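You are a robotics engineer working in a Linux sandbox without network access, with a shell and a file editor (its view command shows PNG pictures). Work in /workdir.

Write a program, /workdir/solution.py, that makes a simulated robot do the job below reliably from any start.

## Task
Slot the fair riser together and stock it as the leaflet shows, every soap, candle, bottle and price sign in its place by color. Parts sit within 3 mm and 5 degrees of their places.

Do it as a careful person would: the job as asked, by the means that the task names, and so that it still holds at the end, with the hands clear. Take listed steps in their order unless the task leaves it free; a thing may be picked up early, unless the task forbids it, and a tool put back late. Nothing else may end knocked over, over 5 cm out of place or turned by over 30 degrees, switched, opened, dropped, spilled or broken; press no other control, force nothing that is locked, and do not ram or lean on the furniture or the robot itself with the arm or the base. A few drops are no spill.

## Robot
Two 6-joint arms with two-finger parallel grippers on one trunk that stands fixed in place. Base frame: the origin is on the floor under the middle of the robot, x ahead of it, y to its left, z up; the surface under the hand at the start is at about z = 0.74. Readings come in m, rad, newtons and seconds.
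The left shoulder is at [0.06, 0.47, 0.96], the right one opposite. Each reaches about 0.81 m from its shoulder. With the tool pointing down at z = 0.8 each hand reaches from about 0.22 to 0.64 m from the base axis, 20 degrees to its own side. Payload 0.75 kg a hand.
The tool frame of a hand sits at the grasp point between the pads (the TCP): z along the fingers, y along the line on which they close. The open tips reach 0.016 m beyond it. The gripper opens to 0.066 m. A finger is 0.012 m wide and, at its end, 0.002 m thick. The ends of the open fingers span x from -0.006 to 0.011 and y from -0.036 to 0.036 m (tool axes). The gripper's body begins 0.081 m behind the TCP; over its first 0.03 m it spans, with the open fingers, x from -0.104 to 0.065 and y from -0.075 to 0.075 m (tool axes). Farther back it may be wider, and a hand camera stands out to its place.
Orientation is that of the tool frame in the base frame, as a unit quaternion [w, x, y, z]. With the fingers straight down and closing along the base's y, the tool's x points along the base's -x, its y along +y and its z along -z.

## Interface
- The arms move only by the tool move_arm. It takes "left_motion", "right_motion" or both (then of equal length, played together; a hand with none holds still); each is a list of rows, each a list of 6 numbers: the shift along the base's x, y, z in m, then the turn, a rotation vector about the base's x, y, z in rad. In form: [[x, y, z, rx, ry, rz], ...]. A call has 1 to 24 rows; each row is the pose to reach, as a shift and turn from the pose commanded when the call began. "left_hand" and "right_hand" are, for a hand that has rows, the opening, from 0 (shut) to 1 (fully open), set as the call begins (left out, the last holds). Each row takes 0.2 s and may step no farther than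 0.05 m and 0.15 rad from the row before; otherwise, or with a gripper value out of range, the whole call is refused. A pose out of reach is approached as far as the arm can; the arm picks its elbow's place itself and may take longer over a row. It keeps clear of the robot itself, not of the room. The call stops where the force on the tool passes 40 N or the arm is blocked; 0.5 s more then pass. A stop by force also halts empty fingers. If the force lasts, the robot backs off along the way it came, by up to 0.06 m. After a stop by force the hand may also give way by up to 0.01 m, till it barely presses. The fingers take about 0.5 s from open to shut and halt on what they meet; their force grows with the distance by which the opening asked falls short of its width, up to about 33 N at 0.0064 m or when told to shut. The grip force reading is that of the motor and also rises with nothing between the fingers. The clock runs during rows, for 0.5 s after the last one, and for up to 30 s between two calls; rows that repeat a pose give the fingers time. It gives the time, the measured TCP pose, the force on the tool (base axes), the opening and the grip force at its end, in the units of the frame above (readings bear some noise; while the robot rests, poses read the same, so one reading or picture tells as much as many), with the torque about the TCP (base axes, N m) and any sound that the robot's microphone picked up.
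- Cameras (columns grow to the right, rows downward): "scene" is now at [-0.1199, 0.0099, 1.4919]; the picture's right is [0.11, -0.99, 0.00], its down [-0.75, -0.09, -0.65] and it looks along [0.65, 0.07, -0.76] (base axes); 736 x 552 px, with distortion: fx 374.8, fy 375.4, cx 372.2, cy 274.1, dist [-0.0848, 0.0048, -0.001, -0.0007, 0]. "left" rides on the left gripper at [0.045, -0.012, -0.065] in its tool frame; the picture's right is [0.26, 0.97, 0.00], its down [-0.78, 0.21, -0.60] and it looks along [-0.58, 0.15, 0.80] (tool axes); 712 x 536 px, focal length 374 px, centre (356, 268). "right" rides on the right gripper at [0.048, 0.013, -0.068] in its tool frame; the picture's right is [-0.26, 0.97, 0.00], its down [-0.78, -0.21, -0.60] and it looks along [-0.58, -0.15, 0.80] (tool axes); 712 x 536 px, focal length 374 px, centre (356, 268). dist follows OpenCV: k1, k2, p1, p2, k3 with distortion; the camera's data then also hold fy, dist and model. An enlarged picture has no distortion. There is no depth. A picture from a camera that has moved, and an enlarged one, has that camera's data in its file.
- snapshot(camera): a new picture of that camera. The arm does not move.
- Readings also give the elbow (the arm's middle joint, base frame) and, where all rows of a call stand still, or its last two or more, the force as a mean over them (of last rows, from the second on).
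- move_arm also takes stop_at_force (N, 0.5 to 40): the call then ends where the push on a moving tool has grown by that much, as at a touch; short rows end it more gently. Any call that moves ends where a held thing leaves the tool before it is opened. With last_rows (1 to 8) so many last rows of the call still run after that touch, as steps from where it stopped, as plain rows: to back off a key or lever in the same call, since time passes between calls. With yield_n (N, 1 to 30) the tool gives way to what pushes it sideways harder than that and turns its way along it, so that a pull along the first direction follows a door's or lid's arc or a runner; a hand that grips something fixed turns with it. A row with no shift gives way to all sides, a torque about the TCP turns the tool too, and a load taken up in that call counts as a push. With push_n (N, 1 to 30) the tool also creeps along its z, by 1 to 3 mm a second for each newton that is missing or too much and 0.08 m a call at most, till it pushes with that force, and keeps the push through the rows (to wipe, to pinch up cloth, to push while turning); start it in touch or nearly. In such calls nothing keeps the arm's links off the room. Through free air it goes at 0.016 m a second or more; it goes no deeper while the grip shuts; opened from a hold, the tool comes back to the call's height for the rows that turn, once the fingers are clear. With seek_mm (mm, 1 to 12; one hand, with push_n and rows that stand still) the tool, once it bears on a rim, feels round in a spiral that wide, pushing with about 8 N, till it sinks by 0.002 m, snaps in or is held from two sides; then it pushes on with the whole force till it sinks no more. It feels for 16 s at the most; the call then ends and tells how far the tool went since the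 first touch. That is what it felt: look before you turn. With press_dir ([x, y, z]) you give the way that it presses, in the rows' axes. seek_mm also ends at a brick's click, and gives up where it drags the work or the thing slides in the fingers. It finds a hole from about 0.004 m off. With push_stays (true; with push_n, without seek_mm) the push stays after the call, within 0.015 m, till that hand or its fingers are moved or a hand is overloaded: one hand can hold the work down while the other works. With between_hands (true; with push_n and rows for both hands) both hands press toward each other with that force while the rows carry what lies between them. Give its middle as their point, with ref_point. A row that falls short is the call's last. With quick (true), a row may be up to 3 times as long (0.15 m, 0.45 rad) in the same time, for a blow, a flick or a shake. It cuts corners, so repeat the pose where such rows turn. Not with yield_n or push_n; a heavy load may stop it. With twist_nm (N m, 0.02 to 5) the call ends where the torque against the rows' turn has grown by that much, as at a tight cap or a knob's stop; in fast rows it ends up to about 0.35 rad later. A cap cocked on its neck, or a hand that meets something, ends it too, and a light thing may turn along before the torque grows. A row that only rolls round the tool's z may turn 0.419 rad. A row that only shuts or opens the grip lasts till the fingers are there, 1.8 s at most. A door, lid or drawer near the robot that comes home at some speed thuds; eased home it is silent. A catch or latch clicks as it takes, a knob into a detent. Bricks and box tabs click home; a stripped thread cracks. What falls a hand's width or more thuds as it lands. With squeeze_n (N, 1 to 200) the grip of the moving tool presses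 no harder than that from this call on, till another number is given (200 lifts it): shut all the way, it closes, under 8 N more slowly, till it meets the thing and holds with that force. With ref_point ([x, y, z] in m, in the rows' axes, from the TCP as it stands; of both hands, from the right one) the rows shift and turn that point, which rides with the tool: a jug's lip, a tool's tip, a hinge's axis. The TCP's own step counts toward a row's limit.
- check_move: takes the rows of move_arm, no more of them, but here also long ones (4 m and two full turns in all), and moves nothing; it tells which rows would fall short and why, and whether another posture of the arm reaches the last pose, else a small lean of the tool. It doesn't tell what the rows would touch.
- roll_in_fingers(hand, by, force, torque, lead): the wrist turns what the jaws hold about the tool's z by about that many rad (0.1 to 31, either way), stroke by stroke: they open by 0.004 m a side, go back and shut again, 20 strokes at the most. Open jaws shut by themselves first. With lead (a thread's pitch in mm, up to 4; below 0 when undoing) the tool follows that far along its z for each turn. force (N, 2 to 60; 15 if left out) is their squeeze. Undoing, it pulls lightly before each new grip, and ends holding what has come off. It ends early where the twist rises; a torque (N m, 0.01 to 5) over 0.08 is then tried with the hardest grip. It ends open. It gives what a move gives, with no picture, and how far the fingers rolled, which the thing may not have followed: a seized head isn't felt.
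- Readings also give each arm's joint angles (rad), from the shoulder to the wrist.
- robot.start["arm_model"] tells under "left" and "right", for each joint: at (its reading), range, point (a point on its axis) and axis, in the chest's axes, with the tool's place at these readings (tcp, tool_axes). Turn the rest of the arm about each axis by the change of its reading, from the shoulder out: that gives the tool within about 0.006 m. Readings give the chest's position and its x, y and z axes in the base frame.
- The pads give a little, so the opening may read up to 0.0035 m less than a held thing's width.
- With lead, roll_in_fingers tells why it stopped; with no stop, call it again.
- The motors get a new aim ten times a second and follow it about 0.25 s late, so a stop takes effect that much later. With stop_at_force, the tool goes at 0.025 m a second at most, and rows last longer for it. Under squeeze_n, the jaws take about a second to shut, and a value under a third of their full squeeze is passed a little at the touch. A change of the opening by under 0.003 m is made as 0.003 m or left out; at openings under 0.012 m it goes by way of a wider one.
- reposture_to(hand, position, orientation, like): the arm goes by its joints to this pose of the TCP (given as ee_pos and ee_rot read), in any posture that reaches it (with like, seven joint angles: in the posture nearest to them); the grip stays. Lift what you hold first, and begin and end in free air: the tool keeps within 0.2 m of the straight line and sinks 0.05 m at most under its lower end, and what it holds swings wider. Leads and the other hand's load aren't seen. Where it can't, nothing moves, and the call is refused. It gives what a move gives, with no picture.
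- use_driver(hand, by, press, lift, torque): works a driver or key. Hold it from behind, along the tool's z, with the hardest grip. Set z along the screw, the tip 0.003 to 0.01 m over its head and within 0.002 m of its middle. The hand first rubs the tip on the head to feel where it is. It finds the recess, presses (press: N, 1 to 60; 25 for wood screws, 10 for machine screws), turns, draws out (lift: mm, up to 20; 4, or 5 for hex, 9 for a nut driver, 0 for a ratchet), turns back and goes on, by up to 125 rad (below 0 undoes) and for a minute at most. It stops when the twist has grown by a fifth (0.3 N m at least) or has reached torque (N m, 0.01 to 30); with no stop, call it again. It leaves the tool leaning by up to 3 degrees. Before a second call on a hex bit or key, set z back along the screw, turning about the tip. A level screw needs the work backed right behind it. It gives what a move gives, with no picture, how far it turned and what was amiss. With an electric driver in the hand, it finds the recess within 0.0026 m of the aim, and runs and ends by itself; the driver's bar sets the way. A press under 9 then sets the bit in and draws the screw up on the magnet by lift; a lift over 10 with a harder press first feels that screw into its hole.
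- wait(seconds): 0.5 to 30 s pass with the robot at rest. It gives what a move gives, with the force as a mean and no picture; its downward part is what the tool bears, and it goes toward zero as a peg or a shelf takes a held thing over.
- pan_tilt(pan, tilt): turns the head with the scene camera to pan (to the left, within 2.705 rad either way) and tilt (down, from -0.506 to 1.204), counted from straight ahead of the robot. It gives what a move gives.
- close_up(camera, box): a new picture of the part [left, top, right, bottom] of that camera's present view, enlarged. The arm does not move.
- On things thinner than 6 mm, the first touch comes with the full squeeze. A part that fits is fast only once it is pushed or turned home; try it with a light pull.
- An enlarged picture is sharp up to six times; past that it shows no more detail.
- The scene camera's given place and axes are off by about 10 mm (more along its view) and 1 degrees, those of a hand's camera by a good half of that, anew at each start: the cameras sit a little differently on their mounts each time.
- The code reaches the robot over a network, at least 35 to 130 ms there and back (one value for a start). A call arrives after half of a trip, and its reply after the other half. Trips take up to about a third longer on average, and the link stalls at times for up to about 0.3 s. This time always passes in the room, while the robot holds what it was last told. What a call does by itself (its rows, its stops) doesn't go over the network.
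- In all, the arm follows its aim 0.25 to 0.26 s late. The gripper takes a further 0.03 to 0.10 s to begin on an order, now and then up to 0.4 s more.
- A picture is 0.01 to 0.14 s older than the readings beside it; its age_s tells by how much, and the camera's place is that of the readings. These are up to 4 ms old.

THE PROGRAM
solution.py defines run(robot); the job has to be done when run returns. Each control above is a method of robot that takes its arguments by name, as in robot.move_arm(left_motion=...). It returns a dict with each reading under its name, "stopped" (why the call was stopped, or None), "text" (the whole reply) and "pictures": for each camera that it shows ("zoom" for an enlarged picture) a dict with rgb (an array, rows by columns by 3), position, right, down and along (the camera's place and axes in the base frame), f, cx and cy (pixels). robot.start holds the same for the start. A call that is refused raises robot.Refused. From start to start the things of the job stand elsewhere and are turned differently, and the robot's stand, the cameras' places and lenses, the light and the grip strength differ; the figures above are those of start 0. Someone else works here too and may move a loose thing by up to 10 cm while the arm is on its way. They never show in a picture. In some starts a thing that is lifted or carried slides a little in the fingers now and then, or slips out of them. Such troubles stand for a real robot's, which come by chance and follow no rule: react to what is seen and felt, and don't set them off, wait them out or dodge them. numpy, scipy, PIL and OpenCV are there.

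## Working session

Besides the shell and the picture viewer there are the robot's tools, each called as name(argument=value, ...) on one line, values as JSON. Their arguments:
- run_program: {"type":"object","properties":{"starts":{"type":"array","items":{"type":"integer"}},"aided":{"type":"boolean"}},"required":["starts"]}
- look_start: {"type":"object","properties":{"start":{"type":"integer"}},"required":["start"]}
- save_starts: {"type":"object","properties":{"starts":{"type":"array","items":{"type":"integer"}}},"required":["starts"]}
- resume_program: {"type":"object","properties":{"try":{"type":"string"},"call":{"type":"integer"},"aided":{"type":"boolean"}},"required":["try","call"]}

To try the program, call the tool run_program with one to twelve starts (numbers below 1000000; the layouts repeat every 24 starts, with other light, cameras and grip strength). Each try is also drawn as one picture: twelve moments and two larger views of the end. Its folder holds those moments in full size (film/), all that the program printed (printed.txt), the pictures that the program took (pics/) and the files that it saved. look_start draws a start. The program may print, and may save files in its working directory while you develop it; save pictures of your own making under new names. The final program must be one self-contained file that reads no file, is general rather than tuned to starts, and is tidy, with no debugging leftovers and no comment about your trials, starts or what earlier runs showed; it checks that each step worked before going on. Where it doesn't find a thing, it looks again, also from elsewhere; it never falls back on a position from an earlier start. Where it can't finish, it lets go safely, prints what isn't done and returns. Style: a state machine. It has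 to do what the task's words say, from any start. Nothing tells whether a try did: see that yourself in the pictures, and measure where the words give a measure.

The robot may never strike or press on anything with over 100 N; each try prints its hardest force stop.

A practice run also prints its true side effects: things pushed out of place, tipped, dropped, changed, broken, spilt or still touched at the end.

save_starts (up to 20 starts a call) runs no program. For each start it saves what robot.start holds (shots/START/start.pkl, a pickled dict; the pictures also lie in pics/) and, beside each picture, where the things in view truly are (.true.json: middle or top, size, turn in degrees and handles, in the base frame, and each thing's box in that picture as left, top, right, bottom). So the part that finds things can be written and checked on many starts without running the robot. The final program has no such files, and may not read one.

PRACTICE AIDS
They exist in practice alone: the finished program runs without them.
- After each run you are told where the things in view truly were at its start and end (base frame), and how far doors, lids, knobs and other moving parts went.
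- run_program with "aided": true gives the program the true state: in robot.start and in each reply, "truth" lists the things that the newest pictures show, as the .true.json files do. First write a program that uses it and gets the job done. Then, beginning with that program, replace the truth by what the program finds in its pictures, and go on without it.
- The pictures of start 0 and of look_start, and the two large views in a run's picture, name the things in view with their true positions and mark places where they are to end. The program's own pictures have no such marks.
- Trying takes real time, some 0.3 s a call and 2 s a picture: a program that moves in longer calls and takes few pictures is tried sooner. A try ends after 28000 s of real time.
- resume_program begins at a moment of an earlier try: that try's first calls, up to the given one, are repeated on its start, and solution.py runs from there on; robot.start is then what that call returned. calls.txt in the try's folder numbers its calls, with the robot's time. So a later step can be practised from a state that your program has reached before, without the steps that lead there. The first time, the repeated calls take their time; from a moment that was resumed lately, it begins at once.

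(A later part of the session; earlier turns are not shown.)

View /workdir/v/a.png

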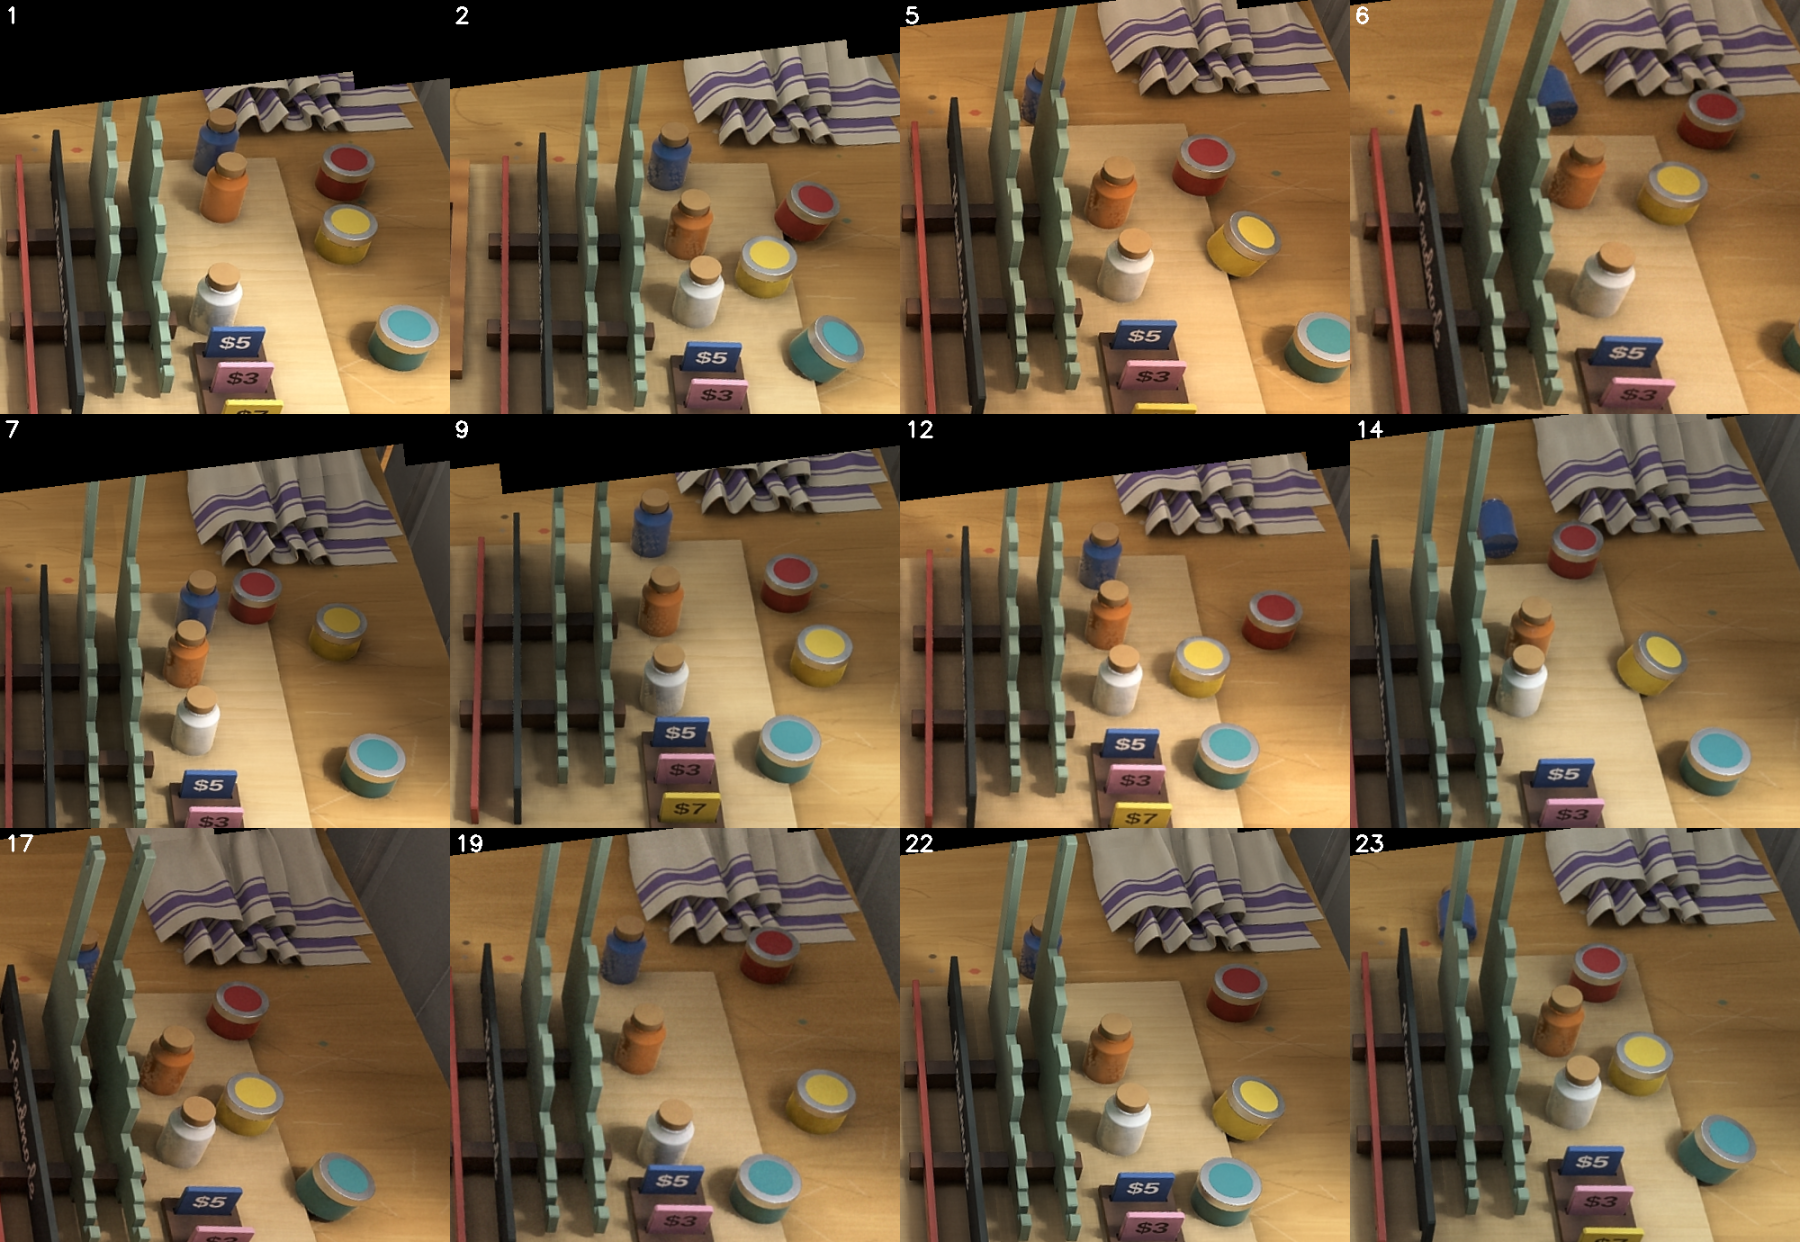

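```bash
cd /workdir; ls; ls dev dev/src runs; wc -l dev/src/* dev/*.py
```

```text
dev
pics
runs
shots
solution.py
start0
v
dev:
__pycache__
dv.py
e2.py
e3.py
e4.py
e5.py
e6.py
e7.py
e8.py
e9.py
expl_base.py
g1.py
g2.py
g3.py
g4.py
g5.py
g6.py
g7.py
geo.py
k1.py
k2.py
k3.py
k4.py
k5.py
kin.py
mont.py
src
vis0.py
xl.py

dev/src:
a_geometry.py
b_kinematics.py
c_shapes.py
e_vision.py

runs:
002_start1
004_start0
005_start0
006_start0
007_start0
008_start0
008_start15
008_start3
009_start0
009_start4
010_start0
011_start0
012_start1
012_start12
012_start14
012_start17
012_start19
012_start2
012_start22
012_start23
012_start5
012_start6
012_start7
012_start9
   84 dev/src/a_geometry.py
   83 dev/src/b_kinematics.py
  131 dev/src/c_shapes.py
  178 dev/src/e_vision.py
   85 dev/dv.py
   21 dev/e2.py
   29 dev/e3.py
   27 dev/e4.py
   30 dev/e5.py
   15 dev/e6.py
   21 dev/e7.py
   57 dev/e8.py
   19 dev/e9.py
   32 dev/expl_base.py
   23 dev/g1.py
   40 dev/g2.py
   37 dev/g3.py
   46 dev/g4.py
   16 dev/g5.py
   20 dev/g6.py
   30 dev/g7.py
   28 dev/geo.py
   18 dev/k1.py
   45 dev/k2.py
    9 dev/k3.py
   14 dev/k4.py
   19 dev/k5.py
   34 dev/kin.py
   13 dev/mont.py
  175 dev/vis0.py
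   94 dev/xl.py
 1473 total
```

```bash
cd /workdir/dev/src; cat a_geometry.py b_kinematics.py c_shapes.py
```

```text
"""Slots the fair riser together and stocks it as the leaflet shows."""
import itertools

import cv2
import numpy as np
from scipy.spatial import ConvexHull
from scipy.spatial.transform import Rotation

MM = 0.001
DEG = np.pi / 180
AHEAD, LEFT, UP = np.eye(3)


# ---------------------------------------------------------------- poses

def unit(v):
    v = np.asarray(v, float)
    return v / np.linalg.norm(v)


def turn(vector):
    return cv2.Rodrigues(np.asarray(vector, float).reshape(3, 1))[0]


def turn_vector(rotation):
    return Rotation.from_matrix(rotation).as_rotvec()


def nearest_rotation(matrix):
    u, _, vt = np.linalg.svd(matrix)
    return u @ vt


def pose(position=(0, 0, 0), rotation=None):
    result = np.eye(4)
    result[:3, 3] = position
    if rotation is not None:
        result[:3, :3] = rotation
    return result


def place(x=0, y=0, z=0, yaw=0):
    """A pose from millimetres and degrees."""
    return pose(np.array([x, y, z]) * MM, turn(UP * yaw * DEG))


def frame(position, z_axis, y_axis):
    z = unit(z_axis)
    y = unit(y_axis - z * (z @ y_axis))
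    return pose(position, np.array([np.cross(y, z), y, z]).T)


def inverse(p):
    return pose(-p[:3, :3].T @ p[:3, 3], p[:3, :3].T)


def apply(p, points):
    return np.asarray(points) @ p[:3, :3].T + p[:3, 3]


def shifted(p, shift):
    return pose(p[:3, 3] + shift, p[:3, :3])


def twist(change, pivot):
    """The motion that shifts `pivot` by change[:3] and turns about it by change[3:]."""
    rotation = turn(change[3:])
    return pose(pivot + change[:3] - rotation @ pivot, rotation)


def difference(a, b):
    """The shift and turn that lead from pose a to pose b."""
    return np.r_[b[:3, 3] - a[:3, 3], turn_vector(b[:3, :3] @ a[:3, :3].T)]


def between(a, b, share):
    return twist(difference(a, b) * share, a[:3, 3]) @ a


def align(a, b):
    """The least rotation that takes direction a to direction b."""
    axis = np.cross(a, b)
    sine = np.linalg.norm(axis)
    return turn(axis / max(sine, 1e-9) * np.arctan2(sine, a @ b))


# ---------------------------------------------------------------- arm kinematics

MIRROR = {"left": -1.0, "right": 1.0}
SHOULDER = {"left": np.array([0.06, 0.47, 0.96]), "right": np.array([0.06, -0.47, 0.96])}
UPPER_ARM, ELBOW_SET, FOREARM, HAND = np.hypot(0.3, 0.06), np.arctan2(0.06, 0.3), 0.3, 0.1997
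JOINT_LOW = np.array([-0.9, -1.2, 0.45, -2.0, -1.75, -2.98])
JOINT_HIGH = np.array([1.9, 1.17, 3.0, 2.0, 2.12, 2.98])


def about(axis, angle):
    """Rotation matrices about the x, y or z axis, for any array of angles."""
    angle = np.asarray(angle, float)
    i, j = (axis + 1) % 3, (axis + 2) % 3
    result = np.zeros(angle.shape + (3, 3))
    result[..., axis, axis] = 1
    result[..., i, i] = result[..., j, j] = np.cos(angle)
    result[..., j, i] = np.sin(angle)
    result[..., i, j] = -np.sin(angle)
    return result


def chain(side, q):
    """Tool pose, joint places and joint axes for joint angles of shape (..., 6)."""
    s = MIRROR[side]
    waist = about(2, s * q[..., 0])
    fore = waist @ about(1, q[..., 1] + q[..., 2] - np.pi / 2)
    roll = fore @ about(0, s * q[..., 3])
    pitch = roll @ about(1, q[..., 4])
    elbow = SHOULDER[side] + UPPER_ARM * (waist @ about(1, q[..., 1] + ELBOW_SET))[..., 2]
    wrist = elbow + FOREARM * fore[..., 0]
    tool = np.zeros(q.shape[:-1] + (4, 4))
    tool[..., :3, :3] = pitch @ about(0, s * q[..., 5]) @ about(1, np.pi / 2)
    tool[..., :3, 3] = wrist + HAND * pitch[..., 0]
    tool[..., 3, 3] = 1
    shoulder = SHOULDER[side] + 0 * elbow
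    places = np.stack([shoulder, shoulder, elbow, wrist, wrist, wrist], -2)
    axes = np.stack([s * waist[..., 2], waist[..., 1], waist[..., 1],
                     s * fore[..., 0], roll[..., 1], s * pitch[..., 0]], -2)
    return tool, places, axes


def forward(side, q):
    return chain(side, q)[0]


def jacobian(side, q):
    tool, places, axes = chain(side, q)
    return np.c_[np.cross(axes, tool[:3, 3] - places), axes].T


def solve_joints(side, tool, near=None):
    """Joint angles for tool poses of shape (..., 4, 4); beyond reach the elbow is straight."""
    s = MIRROR[side]
    d = tool[..., :3, 3] - HAND * tool[..., :3, 2] - SHOULDER[side]
    heading = np.arctan2(d[..., 1], d[..., 0])
    bend = np.arccos(np.clip(((d * d).sum(-1) - UPPER_ARM ** 2 - FOREARM ** 2)
                             / (2 * UPPER_ARM * FOREARM), -1, 1))
    lean = (np.arctan2(np.hypot(d[..., 0], d[..., 1]), d[..., 2])
            - np.arctan2(FOREARM * np.sin(bend), UPPER_ARM + FOREARM * np.cos(bend)))
    fore = about(2, heading) @ about(1, lean + bend - np.pi / 2)
    m = fore.swapaxes(-1, -2) @ tool[..., :3, :3] @ about(1, -np.pi / 2)
    roll = np.arctan2(m[..., 1, 0], -m[..., 2, 0])
    k = np.where(np.cos(roll - (0 if near is None else s * near[..., 3])) >= 0, 1, -1)
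    return np.stack([s * heading, lean - ELBOW_SET, bend + ELBOW_SET,
                     s * np.arctan2(k * m[..., 1, 0], -k * m[..., 2, 0]),
                     k * np.arccos(np.clip(m[..., 0, 0], -1, 1)),
                     s * np.arctan2(k * m[..., 0, 1], k * m[..., 0, 2])], -1)


def within_limits(q, margin=0.0):
    return ((q > JOINT_LOW + margin) & (q < JOINT_HIGH - margin)).all(-1)


def joint_drag(side, q):
    """How far the soft joints sag under gravity, and half the play that friction gives them."""
    tool, places, axes = chain(side, q)
    ends = np.array([places[3]] * 3 + [tool[:3, 3]] * 3)
    lever = (np.cross(ends - places, -UP) * axes).sum(1)
    sag = lever * [0, 0.042, 0.03, 0.04, 0.012, 0]
    play = np.array([0.0032, 0, 0.0095, 0.003, 0.0055, 0.003]) + abs(lever) * [0, 0.032, 0, 0.02, 0.01, 0]
    return sag, play


# ---------------------------------------------------------------- shapes

SHARP, OUTLINE, INNER = range(3)


def corners(x0, x1, y0, y1, z0, z1):
    return np.array(list(itertools.product((x0, x1), (y0, y1), (z0, z1))), float)


class Solid:
    """A convex body, given by its corners in millimetres."""

    def __init__(self, points):
        self.corners = np.asarray(points, float) * MM
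        self.planes = np.unique(ConvexHull(self.corners).equations.round(7), axis=0)
        self.low, self.high = self.corners.min(0), self.corners.max(0)

    def distance(self, points):
        return (points @ self.planes[:, :3].T + self.planes[:, 3]).max(-1)

    def crossed(self, eye, rays):
        """Which of the segments from `eye` to `eye + rays` pass through the body."""
        speed = rays @ self.planes[:, :3].T
        when = -(self.planes[:, :3] @ eye + self.planes[:, 3]) / np.where(speed == 0, 1e-12, speed)
        enter = np.where(speed < 0, when, 0).max(1)
        return np.maximum(enter, 0) < np.where(speed >= 0, when, 1).min(1).clip(None, 1)


class Shape:
    """A thing's edges and painted skin, for the cameras, and its solids. Built in millimetres."""

    EDGE_STEP = 1.2

    def __init__(self, paint=None):
        self.paint = paint
        self.solids = []
        self.edges = np.zeros((0, 5, 3))
        self.edge_kind = np.zeros(0, int)
        self.edge_paint = np.zeros(0, object)
        self.skin = np.zeros((0, 2, 3))
        self.skin_paint = np.zeros(0, object)
        self.marks = []

    def add_edge(self, points, tangents, n1, n2, kind, paint=None, lift=0):
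        """Edge samples: place, tangent, the two faces' normals and a probe just off the body."""
        probe = points + 1.2 * (n1 + n2) + lift * UP
        rows = np.stack(np.broadcast_arrays(points * MM, tangents, n1, n2, probe * MM), 1)
        self.edges = np.concatenate([self.edges, rows])
        self.edge_kind = np.r_[self.edge_kind, [kind] * len(rows)]
        self.edge_paint = np.r_[self.edge_paint, np.full(len(rows), paint or self.paint, object)]

    def line(self, a, b, n1, n2, chamfer=0, kind=SHARP):
        a, b = np.array(a, float), np.array(b, float)
        length = np.linalg.norm(b - a)
        count = max(1, int((length - 2 * chamfer - 1) / self.EDGE_STEP))
        along = (b - a) / length
        points = (a + b) / 2 + np.outer((np.arange(count) - (count - 1) / 2) * self.EDGE_STEP, along)
        if not chamfer:
            return self.add_edge(points, along, n1, n2, kind)
        bevel = unit(n1 + n2)
        self.add_edge(points - chamfer * n2, along, n1, bevel, OUTLINE)
        self.add_edge(points - chamfer * n1, along, bevel, n2, OUTLINE)
        self.add_edge(points - chamfer / 2 * (n1 + n2), along, n1, n2, INNER)

    def ring(self, x, y, z, radius, slopes, kind=SHARP, paint=None, lift=0):
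        """A level circle; slopes are the faces' normals, in degrees above the outward direction."""
        angle = np.linspace(0, 2 * np.pi, int(2 * np.pi * radius / self.EDGE_STEP), endpoint=False)
        out = np.c_[np.cos(angle), np.sin(angle), 0 * angle]
        n1, n2 = (out * np.cos(s * DEG) + UP * np.sin(s * DEG) for s in slopes)
        self.add_edge([x, y, z] + radius * out, np.cross(UP, out), n1, n2, kind, paint, lift)

    def slot(self, x, y, length, width, z):
        for axis, half, other, other_half in ((AHEAD, length / 2, LEFT, width / 2),
                                              (LEFT, width / 2, AHEAD, length / 2)):
            for sign in (-1, 1):
                middle = np.array([x, y, z]) + sign * half * axis
                self.line(middle - other * other_half, middle + other * other_half, UP, -sign * axis)

    def solid(self, *bounds):
        self.solids.append(Solid(corners(*bounds)))

    def block(self, *bounds, chamfer=0):
        self.solid(*bounds)
        ends, axes = np.reshape(bounds, (3, 2)), np.eye(3)
        for i, j, k in ((0, 1, 2), (1, 2, 0), (2, 0, 1)):
            for s, t in itertools.product((0, 1), repeat=2):
                base = axes[j] * ends[j, s] + axes[k] * ends[k, t]
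                self.line(base + axes[i] * ends[i, 0], base + axes[i] * ends[i, 1],
                          axes[j] * (2 * s - 1), axes[k] * (2 * t - 1), chamfer)

    def plate(self, thickness, top, bottom, chamfer):
        """An upright plate in the xz plane; top and bottom are steps: x, z, x, z, ..., x."""
        def steps(profile):
            return [np.array([profile[i + 2 * k], 0, profile[i + 1]], float)
                    for i in range(0, len(profile) - 1, 2) for k in (0, 1)]
        outline = steps(top) + steps(bottom)[::-1]
        half = LEFT * thickness / 2
        for a, b, c in zip(outline, outline[1:] + outline[:1], outline[2:] + outline[:2]):
            out, out_next = np.cross(unit(b - a), LEFT), np.cross(unit(c - b), LEFT)
            for sign in (-1, 1):
                self.line(a + sign * half, b + sign * half, sign * LEFT, out, chamfer)
            if out_next @ (b - a) > 0:
                self.line(b - half, b + half, out, out_next, chamfer)
        breaks = sorted(set(top[::2] + bottom[::2]))
        for x0, x1 in zip(breaks, breaks[1:]):
            z0, z1 = (p[1::2][np.searchsorted(p[::2], (x0 + x1) / 2) - 1] for p in (bottom, top))
            self.solid(x0, x1, -thickness / 2, thickness / 2, z0, z1)

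    def lathe(self, profile):
        """A round body from (radius, z, paint) points, listed from the foot up."""
        slopes = [np.arctan2(r0 - r1, z1 - z0) / DEG
                  for (r0, z0, _), (r1, z1, _) in zip(profile, profile[1:])]
        for i, ((r0, z0, paint), (r1, z1, next_paint)) in enumerate(zip(profile, profile[1:])):
            slope = slopes[i] * DEG
            if i + 1 < len(slopes):
                plain = abs(slopes[i + 1] - slopes[i]) < 60 and paint == next_paint
                self.ring(0, 0, z1, r1, slopes[i:i + 2], OUTLINE if plain else SHARP, paint)
            if z1 - z0 > 2:
                share = np.linspace(0, 1, int((z1 - z0) / self.EDGE_STEP) + 2)[1:-1, None]
                for angle in np.arange(0, 360, 7.5) * DEG:
                    a, b = (about(2, angle) @ [r, 0, z] for r, z in ((r0, z0), (r1, z1)))
                    n1, n2 = (about(2, angle + d * DEG) @ [np.cos(slope), 0, np.sin(slope)]
                              for d in (-3.75, 3.75))
                    self.add_edge(a + share * (b - a), unit(b - a), n1, n2, OUTLINE, paint)

    def drum(self, radius, z0, z1):
        angles = np.arange(12) * np.pi / 6
        self.solids.append(Solid([(radius * np.cos(a), radius * np.sin(a), z)
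                                  for a in angles for z in (z0, z1)]))
```

```bash
cd /workdir/dev; cat src/e_vision.py dv.py
```

```text
# ---------------------------------------------------------------- fitting shapes to pictures

class View:
    """One picture with the pose of its camera."""

    def __init__(self, picture, camera_pose):
        self.rgb = picture["rgb"]
        self.smooth = cv2.GaussianBlur(self.rgb.astype(np.float32), (0, 0), 0.7)
        self.focal = np.array([picture["f"], picture.get("fy", picture["f"])], float)
        self.centre = np.array([picture["cx"], picture["cy"]]) - 0.5
        self.size = np.array(self.rgb.shape[1::-1])
        self.pose = camera_pose
        self.screens = []

    def project(self, points):
        seen = apply(inverse(self.pose), points)
        return seen[..., :2] / np.maximum(seen[..., 2:], 1e-4) * self.focal + self.centre, seen[..., 2]

    def rays(self, pixels):
        flat = (np.atleast_2d(pixels) - self.centre) / self.focal
        return np.c_[flat, np.ones(len(flat))] @ self.pose[:3, :3].T

    def inside(self, pixels, depth, border=4):
        return (depth > 0.02) & (pixels > border).all(-1) & (pixels < self.size - 1 - border).all(-1)


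def hidden(eye, points, bodies):
    """Which points the bodies hide from the eye."""
    result = np.zeros(len(points), bool)
    for body in bodies:
        to_body = inverse(body.pose)
        start, ends = apply(to_body, eye), apply(to_body, points)
        for solid in body.shape.solids:
            near = ~result & ~(((ends < solid.low) & (start < solid.low))
                               | ((ends > solid.high) & (start > solid.high))).any(1)
            if near.any():
                result[near] = solid.crossed(start, ends[near] - start)
    return result


def facing_edges(thing, eye):
    """The indices of the edge samples that would show from the eye, if nothing hid them."""
    edges, kind = thing.shape.edges, thing.shape.edge_kind
    to_eye = apply(inverse(thing.pose), eye) - edges[:, 0]
    a, b = ((edges[:, i] * to_eye).sum(1) > 0 for i in (2, 3))
    return np.nonzero(np.choose(kind, [a | b, a ^ b, a & b]))[0]


def visible_edges(view, thing, bodies, gap):
    """Edge samples that show in the view, about `gap` pixels apart."""
    index = facing_edges(thing, view.pose[:3, 3])
    edges = thing.shape.edges[index]
    pixels, depth = view.project(apply(thing.pose, edges[:, 0]))
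    onward = view.project(apply(thing.pose, edges[:, 0] + edges[:, 1] * Shape.EDGE_STEP * MM))[0]
    step = np.minimum(np.linalg.norm(onward - pixels, axis=1), gap) * view.inside(pixels, depth)
    index = index[np.diff(np.floor(np.cumsum(step) / gap), prepend=0) > 0]
    probes = apply(thing.pose, thing.shape.edges[index, 4])
    return index[~hidden(view.pose[:3, 3], probes, bodies + view.screens)]


def edge_peaks(view, pixels, tangents, normals, reach, count=5):
    """The strongest steps of colour across each edge sample: their offsets and weights."""
    steps = np.arange(-reach - 2, reach + 3, dtype=np.float32)
    across = pixels[:, None] + steps[:, None] * normals[:, None]
    profile = sum(cv2.remap(view.smooth, (across + along * tangents[:, None]).astype(np.float32), None,
                            cv2.INTER_LINEAR, borderMode=cv2.BORDER_REPLICATE) for along in (-2, 0, 2)) / 3
    slope = np.linalg.norm(profile[:, 2:] - profile[:, :-2], axis=2) / 2
    before, at, after = slope[:, :-2], slope[:, 1:-1], slope[:, 2:]
    offset = steps[2:-2] + np.clip((before - after) / np.minimum(2 * (before - 2 * at + after), -1e-6), -.5, .5)
    weight = np.where((at >= before) & (at > after), at * at / (at * at + 25), 0)
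    best = np.argsort(-weight, axis=1)[:, :count]
    return np.take_along_axis(offset, best, 1), np.take_along_axis(weight, best, 1)


class Unknown:
    """A rigid motion to be found, shared by views and things, with its expected spread."""

    def __init__(self, members, pivot, shift, tilt):
        self.members = list(members)
        self.pivot = np.array(pivot, float)
        self.spread = np.r_[np.ones(3) * shift * MM, np.ones(3) * tilt * DEG] + 1e-9
        self.change = np.zeros(6)

    def move(self, change):
        motion = twist(change, self.pivot)
        self.pivot = self.pivot + change[:3]
        self.change = self.change + change
        for member in self.members:
            member.pose = motion @ member.pose


class Fit:
    """Moves the unknowns till the things' edges lie on the edges in the views."""

    def __init__(self, views, things, bodies, unknowns, reaches=(12,)):
        self.views, self.things, self.bodies, self.unknowns = views, things, bodies, unknowns
        self.spread = np.concatenate([u.spread for u in unknowns])
        self.random = np.random.default_rng(0)
        for reach in reaches:
            self.move(self.search(reach))
        for reach, widths in ((8, (3, 2.5, 2, 1.5)), (5, (1.5, 1.2, 1, 1)), (4, (1, .8, .8, .8))):
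            self.move(self.descend(reach, widths))

    def state(self):
        return np.concatenate([u.change for u in self.unknowns]) / self.spread

    def move(self, step):
        for unknown, change in zip(self.unknowns, (step * self.spread).reshape(-1, 6)):
            unknown.move(change)

    def measure(self, reach, gap):
        rows, offsets, weights = [np.zeros((0, len(self.spread)))], [np.zeros((0, 5))], [np.zeros((0, 5))]
        self.groups = []
        for view, thing in itertools.product(self.views, self.things):
            index = visible_edges(view, thing, self.bodies, gap)
            if not len(index):
                continue
            edges = thing.shape.edges[index]
            points = apply(thing.pose, edges[:, 0])
            pixels, depth = view.project(points)
            tangents = view.project(apply(thing.pose, edges[:, 0] + 1e-4 * edges[:, 1]))[0] - pixels
            tangents /= np.linalg.norm(tangents, axis=1)[:, None] + 1e-12
            normals = np.c_[-tangents[:, 1], tangents[:, 0]]
            gain = np.c_[normals * view.focal, -(normals * (pixels - view.centre)).sum(1)]
            gain = gain / depth[:, None] @ view.pose[:3, :3].T
            offset, weight = edge_peaks(view, pixels, tangents, normals, reach)
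            rows.append(np.hstack([((thing in u.members) - (view in u.members)) * u.spread
                                   * np.c_[gain, np.cross(points - u.pivot, gain)] for u in self.unknowns]))
            offsets.append(offset)
            weights.append(weight)
            self.groups.append((view, thing, index))
        self.trust = np.concatenate([np.zeros(0)] + [np.where(t.shape.edge_kind[i] == INNER, 0.2, 1.0)
                                                     for _, t, i in self.groups])
        return np.vstack(rows), np.vstack(offsets), np.vstack(weights)

    def search(self, reach, tries=1500):
        """A random search over the linearised motion, narrowing round by round."""
        rows, offsets, weights = self.measure(reach, 8)
        mean, spread = np.zeros(len(self.spread)), np.eye(len(self.spread))
        if not len(rows):
            return mean
        some = self.random.permutation(len(rows))[:400]
        rows, offsets, weights = rows[some], offsets[some], weights[some] * self.trust[some, None]
        steps, state = np.arange(-reach, reach + 1), self.state()
        for width in np.geomspace(max(reach / 5, 1.5), 1.2, 6):
            gain = (weights[..., None] * np.exp(-0.5 * ((steps - offsets[..., None]) / width) ** 2)).max(1)
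            gain -= gain.mean(1, keepdims=True)
            gain[:, [0, -1]] = 0
            root = np.linalg.cholesky(spread + 1e-9 * np.eye(len(mean)))
            trials = np.vstack([mean, mean + self.random.standard_normal((tries, len(mean))) @ root.T])
            column = np.clip(np.rint(trials @ rows.T).astype(int) + reach, 0, 2 * reach)
            score = gain[np.arange(len(rows)), column].mean(1) - 0.002 * ((trials + state) ** 2).sum(1)
            best = trials[np.argsort(-score)[:tries // 40]]
            mean, spread = best[:8].mean(0), 1.5 * np.cov(best.T)
        return mean

    def descend(self, reach, widths):
        """Reweighted least squares on the nearest strong edge of each sample."""
        rows, offsets, weights = self.measure(reach, 5)
        step, state, every = np.zeros(len(self.spread)), self.state(), np.arange(len(rows))
        for width in widths:
            errors = offsets - (rows @ step)[:, None]
            matches = weights * np.exp(-0.5 * (errors / width) ** 2)
            best = matches.argmax(1)
            self.match, self.error = matches[every, best], errors[every, best]
            weighted = rows.T * (self.match * self.trust / 4)
            information = weighted @ rows + np.eye(len(step))
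            step = step + np.linalg.solve(information, weighted @ self.error - step - state)
        self.covariance = np.linalg.inv(information) * np.outer(self.spread, self.spread)
        return step

    def score(self, thing=None, view=None):
        """The share of the visible edges that were found, and how many samples that rests on."""
        chosen = np.concatenate([np.zeros(0)] + [np.full(len(i), thing in (None, t) and view in (None, v))
                                                 for v, t, i in self.groups]) * self.trust
        return (chosen * self.match).sum() / max(chosen.sum(), 8), chosen.sum()
import os,sys,glob,pickle,json,time
from PIL import Image
for f in sorted(glob.glob('/workdir/dev/src/*.py')): exec(compile(open(f).read(),f,'exec'))
np.set_printoptions(precision=4,suppress=True,linewidth=200)
class B:
    def __init__(s,name,shape,T): s.name=name; s.shape=shape; s.pose=T
def campose(p): return pose(p['position'],nearest_rotation(np.array([p['right'],p['down'],p['along']]).T))
def load(run): return pickle.load(open(f'/workdir/runs/{run}/log.pkl','rb'))
def overlay(v,things,bodies=None,k=1,gap=3):
    im=cv2.resize(v.rgb,None,fx=k,fy=k,interpolation=cv2.INTER_CUBIC)
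    for t in things:
        i=visible_edges(v,t,things if bodies is None else bodies,gap)
        for u,kd in zip((v.project(apply(t.pose,t.shape.edges[i,0]))[0]+0.5)*k-0.5,t.shape.edge_kind[i]): cv2.circle(im,(int(round(u[0])),int(round(u[1]))),0 if k<2 else 1,(255,0,255) if kd!=INNER else (0,0,255),-1)
    return im
def mont(ims,cols,name='a',scale=1):
    ims=[cv2.resize(i,None,fx=scale,fy=scale,interpolation=cv2.INTER_AREA) for i in ims]
    h=max(i.shape[0] for i in ims); w=max(i.shape[1] for i in ims); W=np.zeros((h*((len(ims)+cols-1)//cols),w*cols,3),np.uint8)
    for k,i in enumerate(ims): W[k//cols*h:k//cols*h+i.shape[0],k%cols*w:k%cols*w+i.shape[1]]=i
    Image.fromarray(W).save(f'/workdir/v/{name}.png')
def rectify(v,T,xr,yr,ppm=4,z=0):
    xs=np.arange(xr[0],xr[1],1/ppm)+0.5/ppm; ys=np.arange(yr[1],yr[0],-1/ppm)-0.5/ppm
    P=np.stack(np.broadcast_arrays(xs[None],ys[:,None],z),-1)*MM
    return cv2.remap(v.rgb,v.project(apply(T,P))[0].astype(np.float32),None,cv2.INTER_CUBIC)
def grid(im,xr,yr,ppm,step=20):
    im=im.copy(); o=im.copy()
    for x in range(int(np.ceil(xr[0]/step))*step,xr[1],step): u=int((x-xr[0])*ppm); cv2.line(o,(u,0),(u,im.shape[0]),(0,255,255),1)
    for y in range(int(np.ceil(yr[0]/step))*step,yr[1],step): u=int((yr[1]-y)*ppm); cv2.line(o,(0,u),(im.shape[1],u),(0,255,255),1)
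    im=cv2.addWeighted(o,.35,im,.65,0)
    for x in range(int(np.ceil(xr[0]/step))*step,xr[1],step): cv2.putText(im,str(x),(int((x-xr[0])*ppm)+1,10),0,.35,(255,255,255),1)
    for y in range(int(np.ceil(yr[0]/step))*step,yr[1],step): cv2.putText(im,str(y),(1,int((yr[1]-y)*ppm)-1),0,.35,(255,255,255),1)
    return im
def truth(st):
    th={}
    for t in json.load(open(f'/workdir/shots/{st%24}/pics/000_scene.true.json'))['things']: th.setdefault(t['name'],[]).append(t)
    return th
def report(views,t,bodies,normal,R=8,minn=5,kinds=(0,1)):
    "offset of each straight model edge, measured in the plane with this normal"
    res={}
    for v in views:
        i=visible_edges(v,t,bodies,3); i=i[np.isin(t.shape.edge_kind[i],kinds)]
        if not len(i): continue
        E=t.shape.edges[i]; P=apply(t.pose,E[:,0]); uv,z=v.project(P); tn=v.project(apply(t.pose,E[:,0]+1e-4*E[:,1]))[0]-uv; tn/=np.linalg.norm(tn,axis=1)[:,None]; n=np.c_[-tn[:,1],tn[:,0]]
        g=np.c_[n*v.focal,-(n*(uv-v.centre)).sum(1)]/z[:,None]@v.pose[:3,:3].T@t.pose[:3,:3]
        o,w=edge_peaks(v,uv,tn,n,R); k=(w**4*np.exp(-0.5*(o/(R/1.5))**2)).argmax(1); r=np.arange(len(k)); o=o[r,k]; w=w[r,k]
        d=abs(np.cross(E[:,1],normal)); s=(d*g).sum(1)
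        for j in np.nonzero((w>0.4)&(abs(s)>0.3*np.linalg.norm(g,axis=1))&(d.max(1)>.99))[0]:
            a=d[j].argmax(); res.setdefault(('xyz'[a],round(E[j,0,a]/MM,1)),[]).append((o[j]/s[j]/MM,E[j,0,abs(E[j,1]).argmax()]/MM))
    for key,L in sorted(res.items()):
        L=np.array(L)
        if len(L)>=minn: print('  ',key,'%+.2f (%.2f) n=%d at %.0f..%.0f'%(np.median(L[:,0]),np.subtract(*np.percentile(L[:,0],[75,25])),len(L),L[:,1].min(),L[:,1].max()))
def only(shape,pred):
    import copy; s=copy.copy(shape); k=pred(shape.edges[:,0]/MM,shape.edges[:,1],shape.edge_kind); s.edges=shape.edges[k]; s.edge_kind=shape.edge_kind[k]; s.edge_paint=shape.edge_paint[k]; return s
class PFit(Fit):
    "fit with free dimensions: build(params)->Shape shared by `owners`"
    def __init__(s,views,things,bodies,unknowns,build,params,sig,owners,stages=((10,(4,3,2.5)),(8,(3,2.5,2,1.5)),(6,(2,1.5,1.2)),(5,(1.5,1.2,1,1)),(4,(1,.8,.8,.8)))):
        s.views,s.things,s.bodies,s.unknowns=views,things,bodies,unknowns; s.build=build; s.p=dict(params); s.p0=dict(params); s.keys=list(sig); s.sig=np.array([sig[k] for k in s.keys],float); s.owners=owners
        s.n=6*len(unknowns); s.spread=np.r_[np.concatenate([u.spread for u in unknowns]),s.sig]
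        for reach,w in stages:
            s.reshape(); step=s.descend(reach,w)*s.spread
            for u,c in zip(unknowns,step[:s.n].reshape(-1,6)): u.move(c)
            for k,c in zip(s.keys,step[s.n:]): s.p[k]+=c
        s.reshape(); sd=np.sqrt(np.diag(s.covariance))[s.n:]
        print('score %.2f'%s.score()[0],' '.join('%s=%.2f(%.2f)'%(k,s.p[k],d) for k,d in zip(s.keys,sd)))
    def reshape(s):
        s.p={k:v+(1.234e-3*(1+i%7) if k in s.keys else 0) for i,(k,v) in enumerate(s.p.items())}
        sh=s.build(s.p); s.D=np.stack([(s.build({**s.p,k:s.p[k]+1e-6}).edges[:,0]-sh.edges[:,0])/1e-6 for k in s.keys],-1)
        for t in s.owners: t.shape=sh
    def state(s): return np.r_[np.concatenate([u.change for u in s.unknowns]),[s.p[k]-s.p0[k] for k in s.keys]]/s.spread
    def measure(s,reach,gap):
        full=s.spread; s.spread=full[:s.n]; J,O,W=Fit.measure(s,reach,gap); s.spread=full; X=[]
        for v,t,i in s.groups:
            E=t.shape.edges[i]; P=apply(t.pose,E[:,0]); uv,z=v.project(P); tn=v.project(apply(t.pose,E[:,0]+1e-4*E[:,1]))[0]-uv; tn/=np.linalg.norm(tn,axis=1)[:,None]+1e-12; n=np.c_[-tn[:,1],tn[:,0]]
            g=np.c_[n*v.focal,-(n*(uv-v.centre)).sum(1)]/z[:,None]@v.pose[:3,:3].T@t.pose[:3,:3]
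            X.append(np.einsum('na,nak->nk',g,s.D[i])*s.sig if t in s.owners else np.zeros((len(i),len(s.keys))))
        return np.c_[J,np.vstack(X)],O,W
def stitch(pics,f=1150,size=(2000,1000),aim=(0.45,0.13,0.78)):
    eye=np.array(pics[0]['position']); z=unit(np.array(aim)-eye); T=frame(eye,z,np.cross(z,-LEFT))
    K=np.array([[f,0,size[0]/2-.5],[0,f,size[1]/2-.5],[0,0,1]]); out=np.zeros((size[1],size[0],3),np.uint8)
    for p in pics:
        Kp=np.array([[p['f'],0,p['cx']-.5],[0,p['f'],p['cy']-.5],[0,0,1]]); H=Kp@campose(p)[:3,:3].T@T[:3,:3]@np.linalg.inv(K)
        cv2.warpPerspective(p['rgb'],H,size,out,cv2.INTER_LINEAR|cv2.WARP_INVERSE_MAP,cv2.BORDER_TRANSPARENT)
    return View(dict(rgb=out,f=f,cx=size[0]/2,cy=size[1]/2),T)
SURV=[1,2,5,6,7,9,12,14,17,19,22,23]
def pano(st):
    _,p=load(f'012_start{st}'); return stitch([p['t%d'%i] for i in range(4)]),p
```

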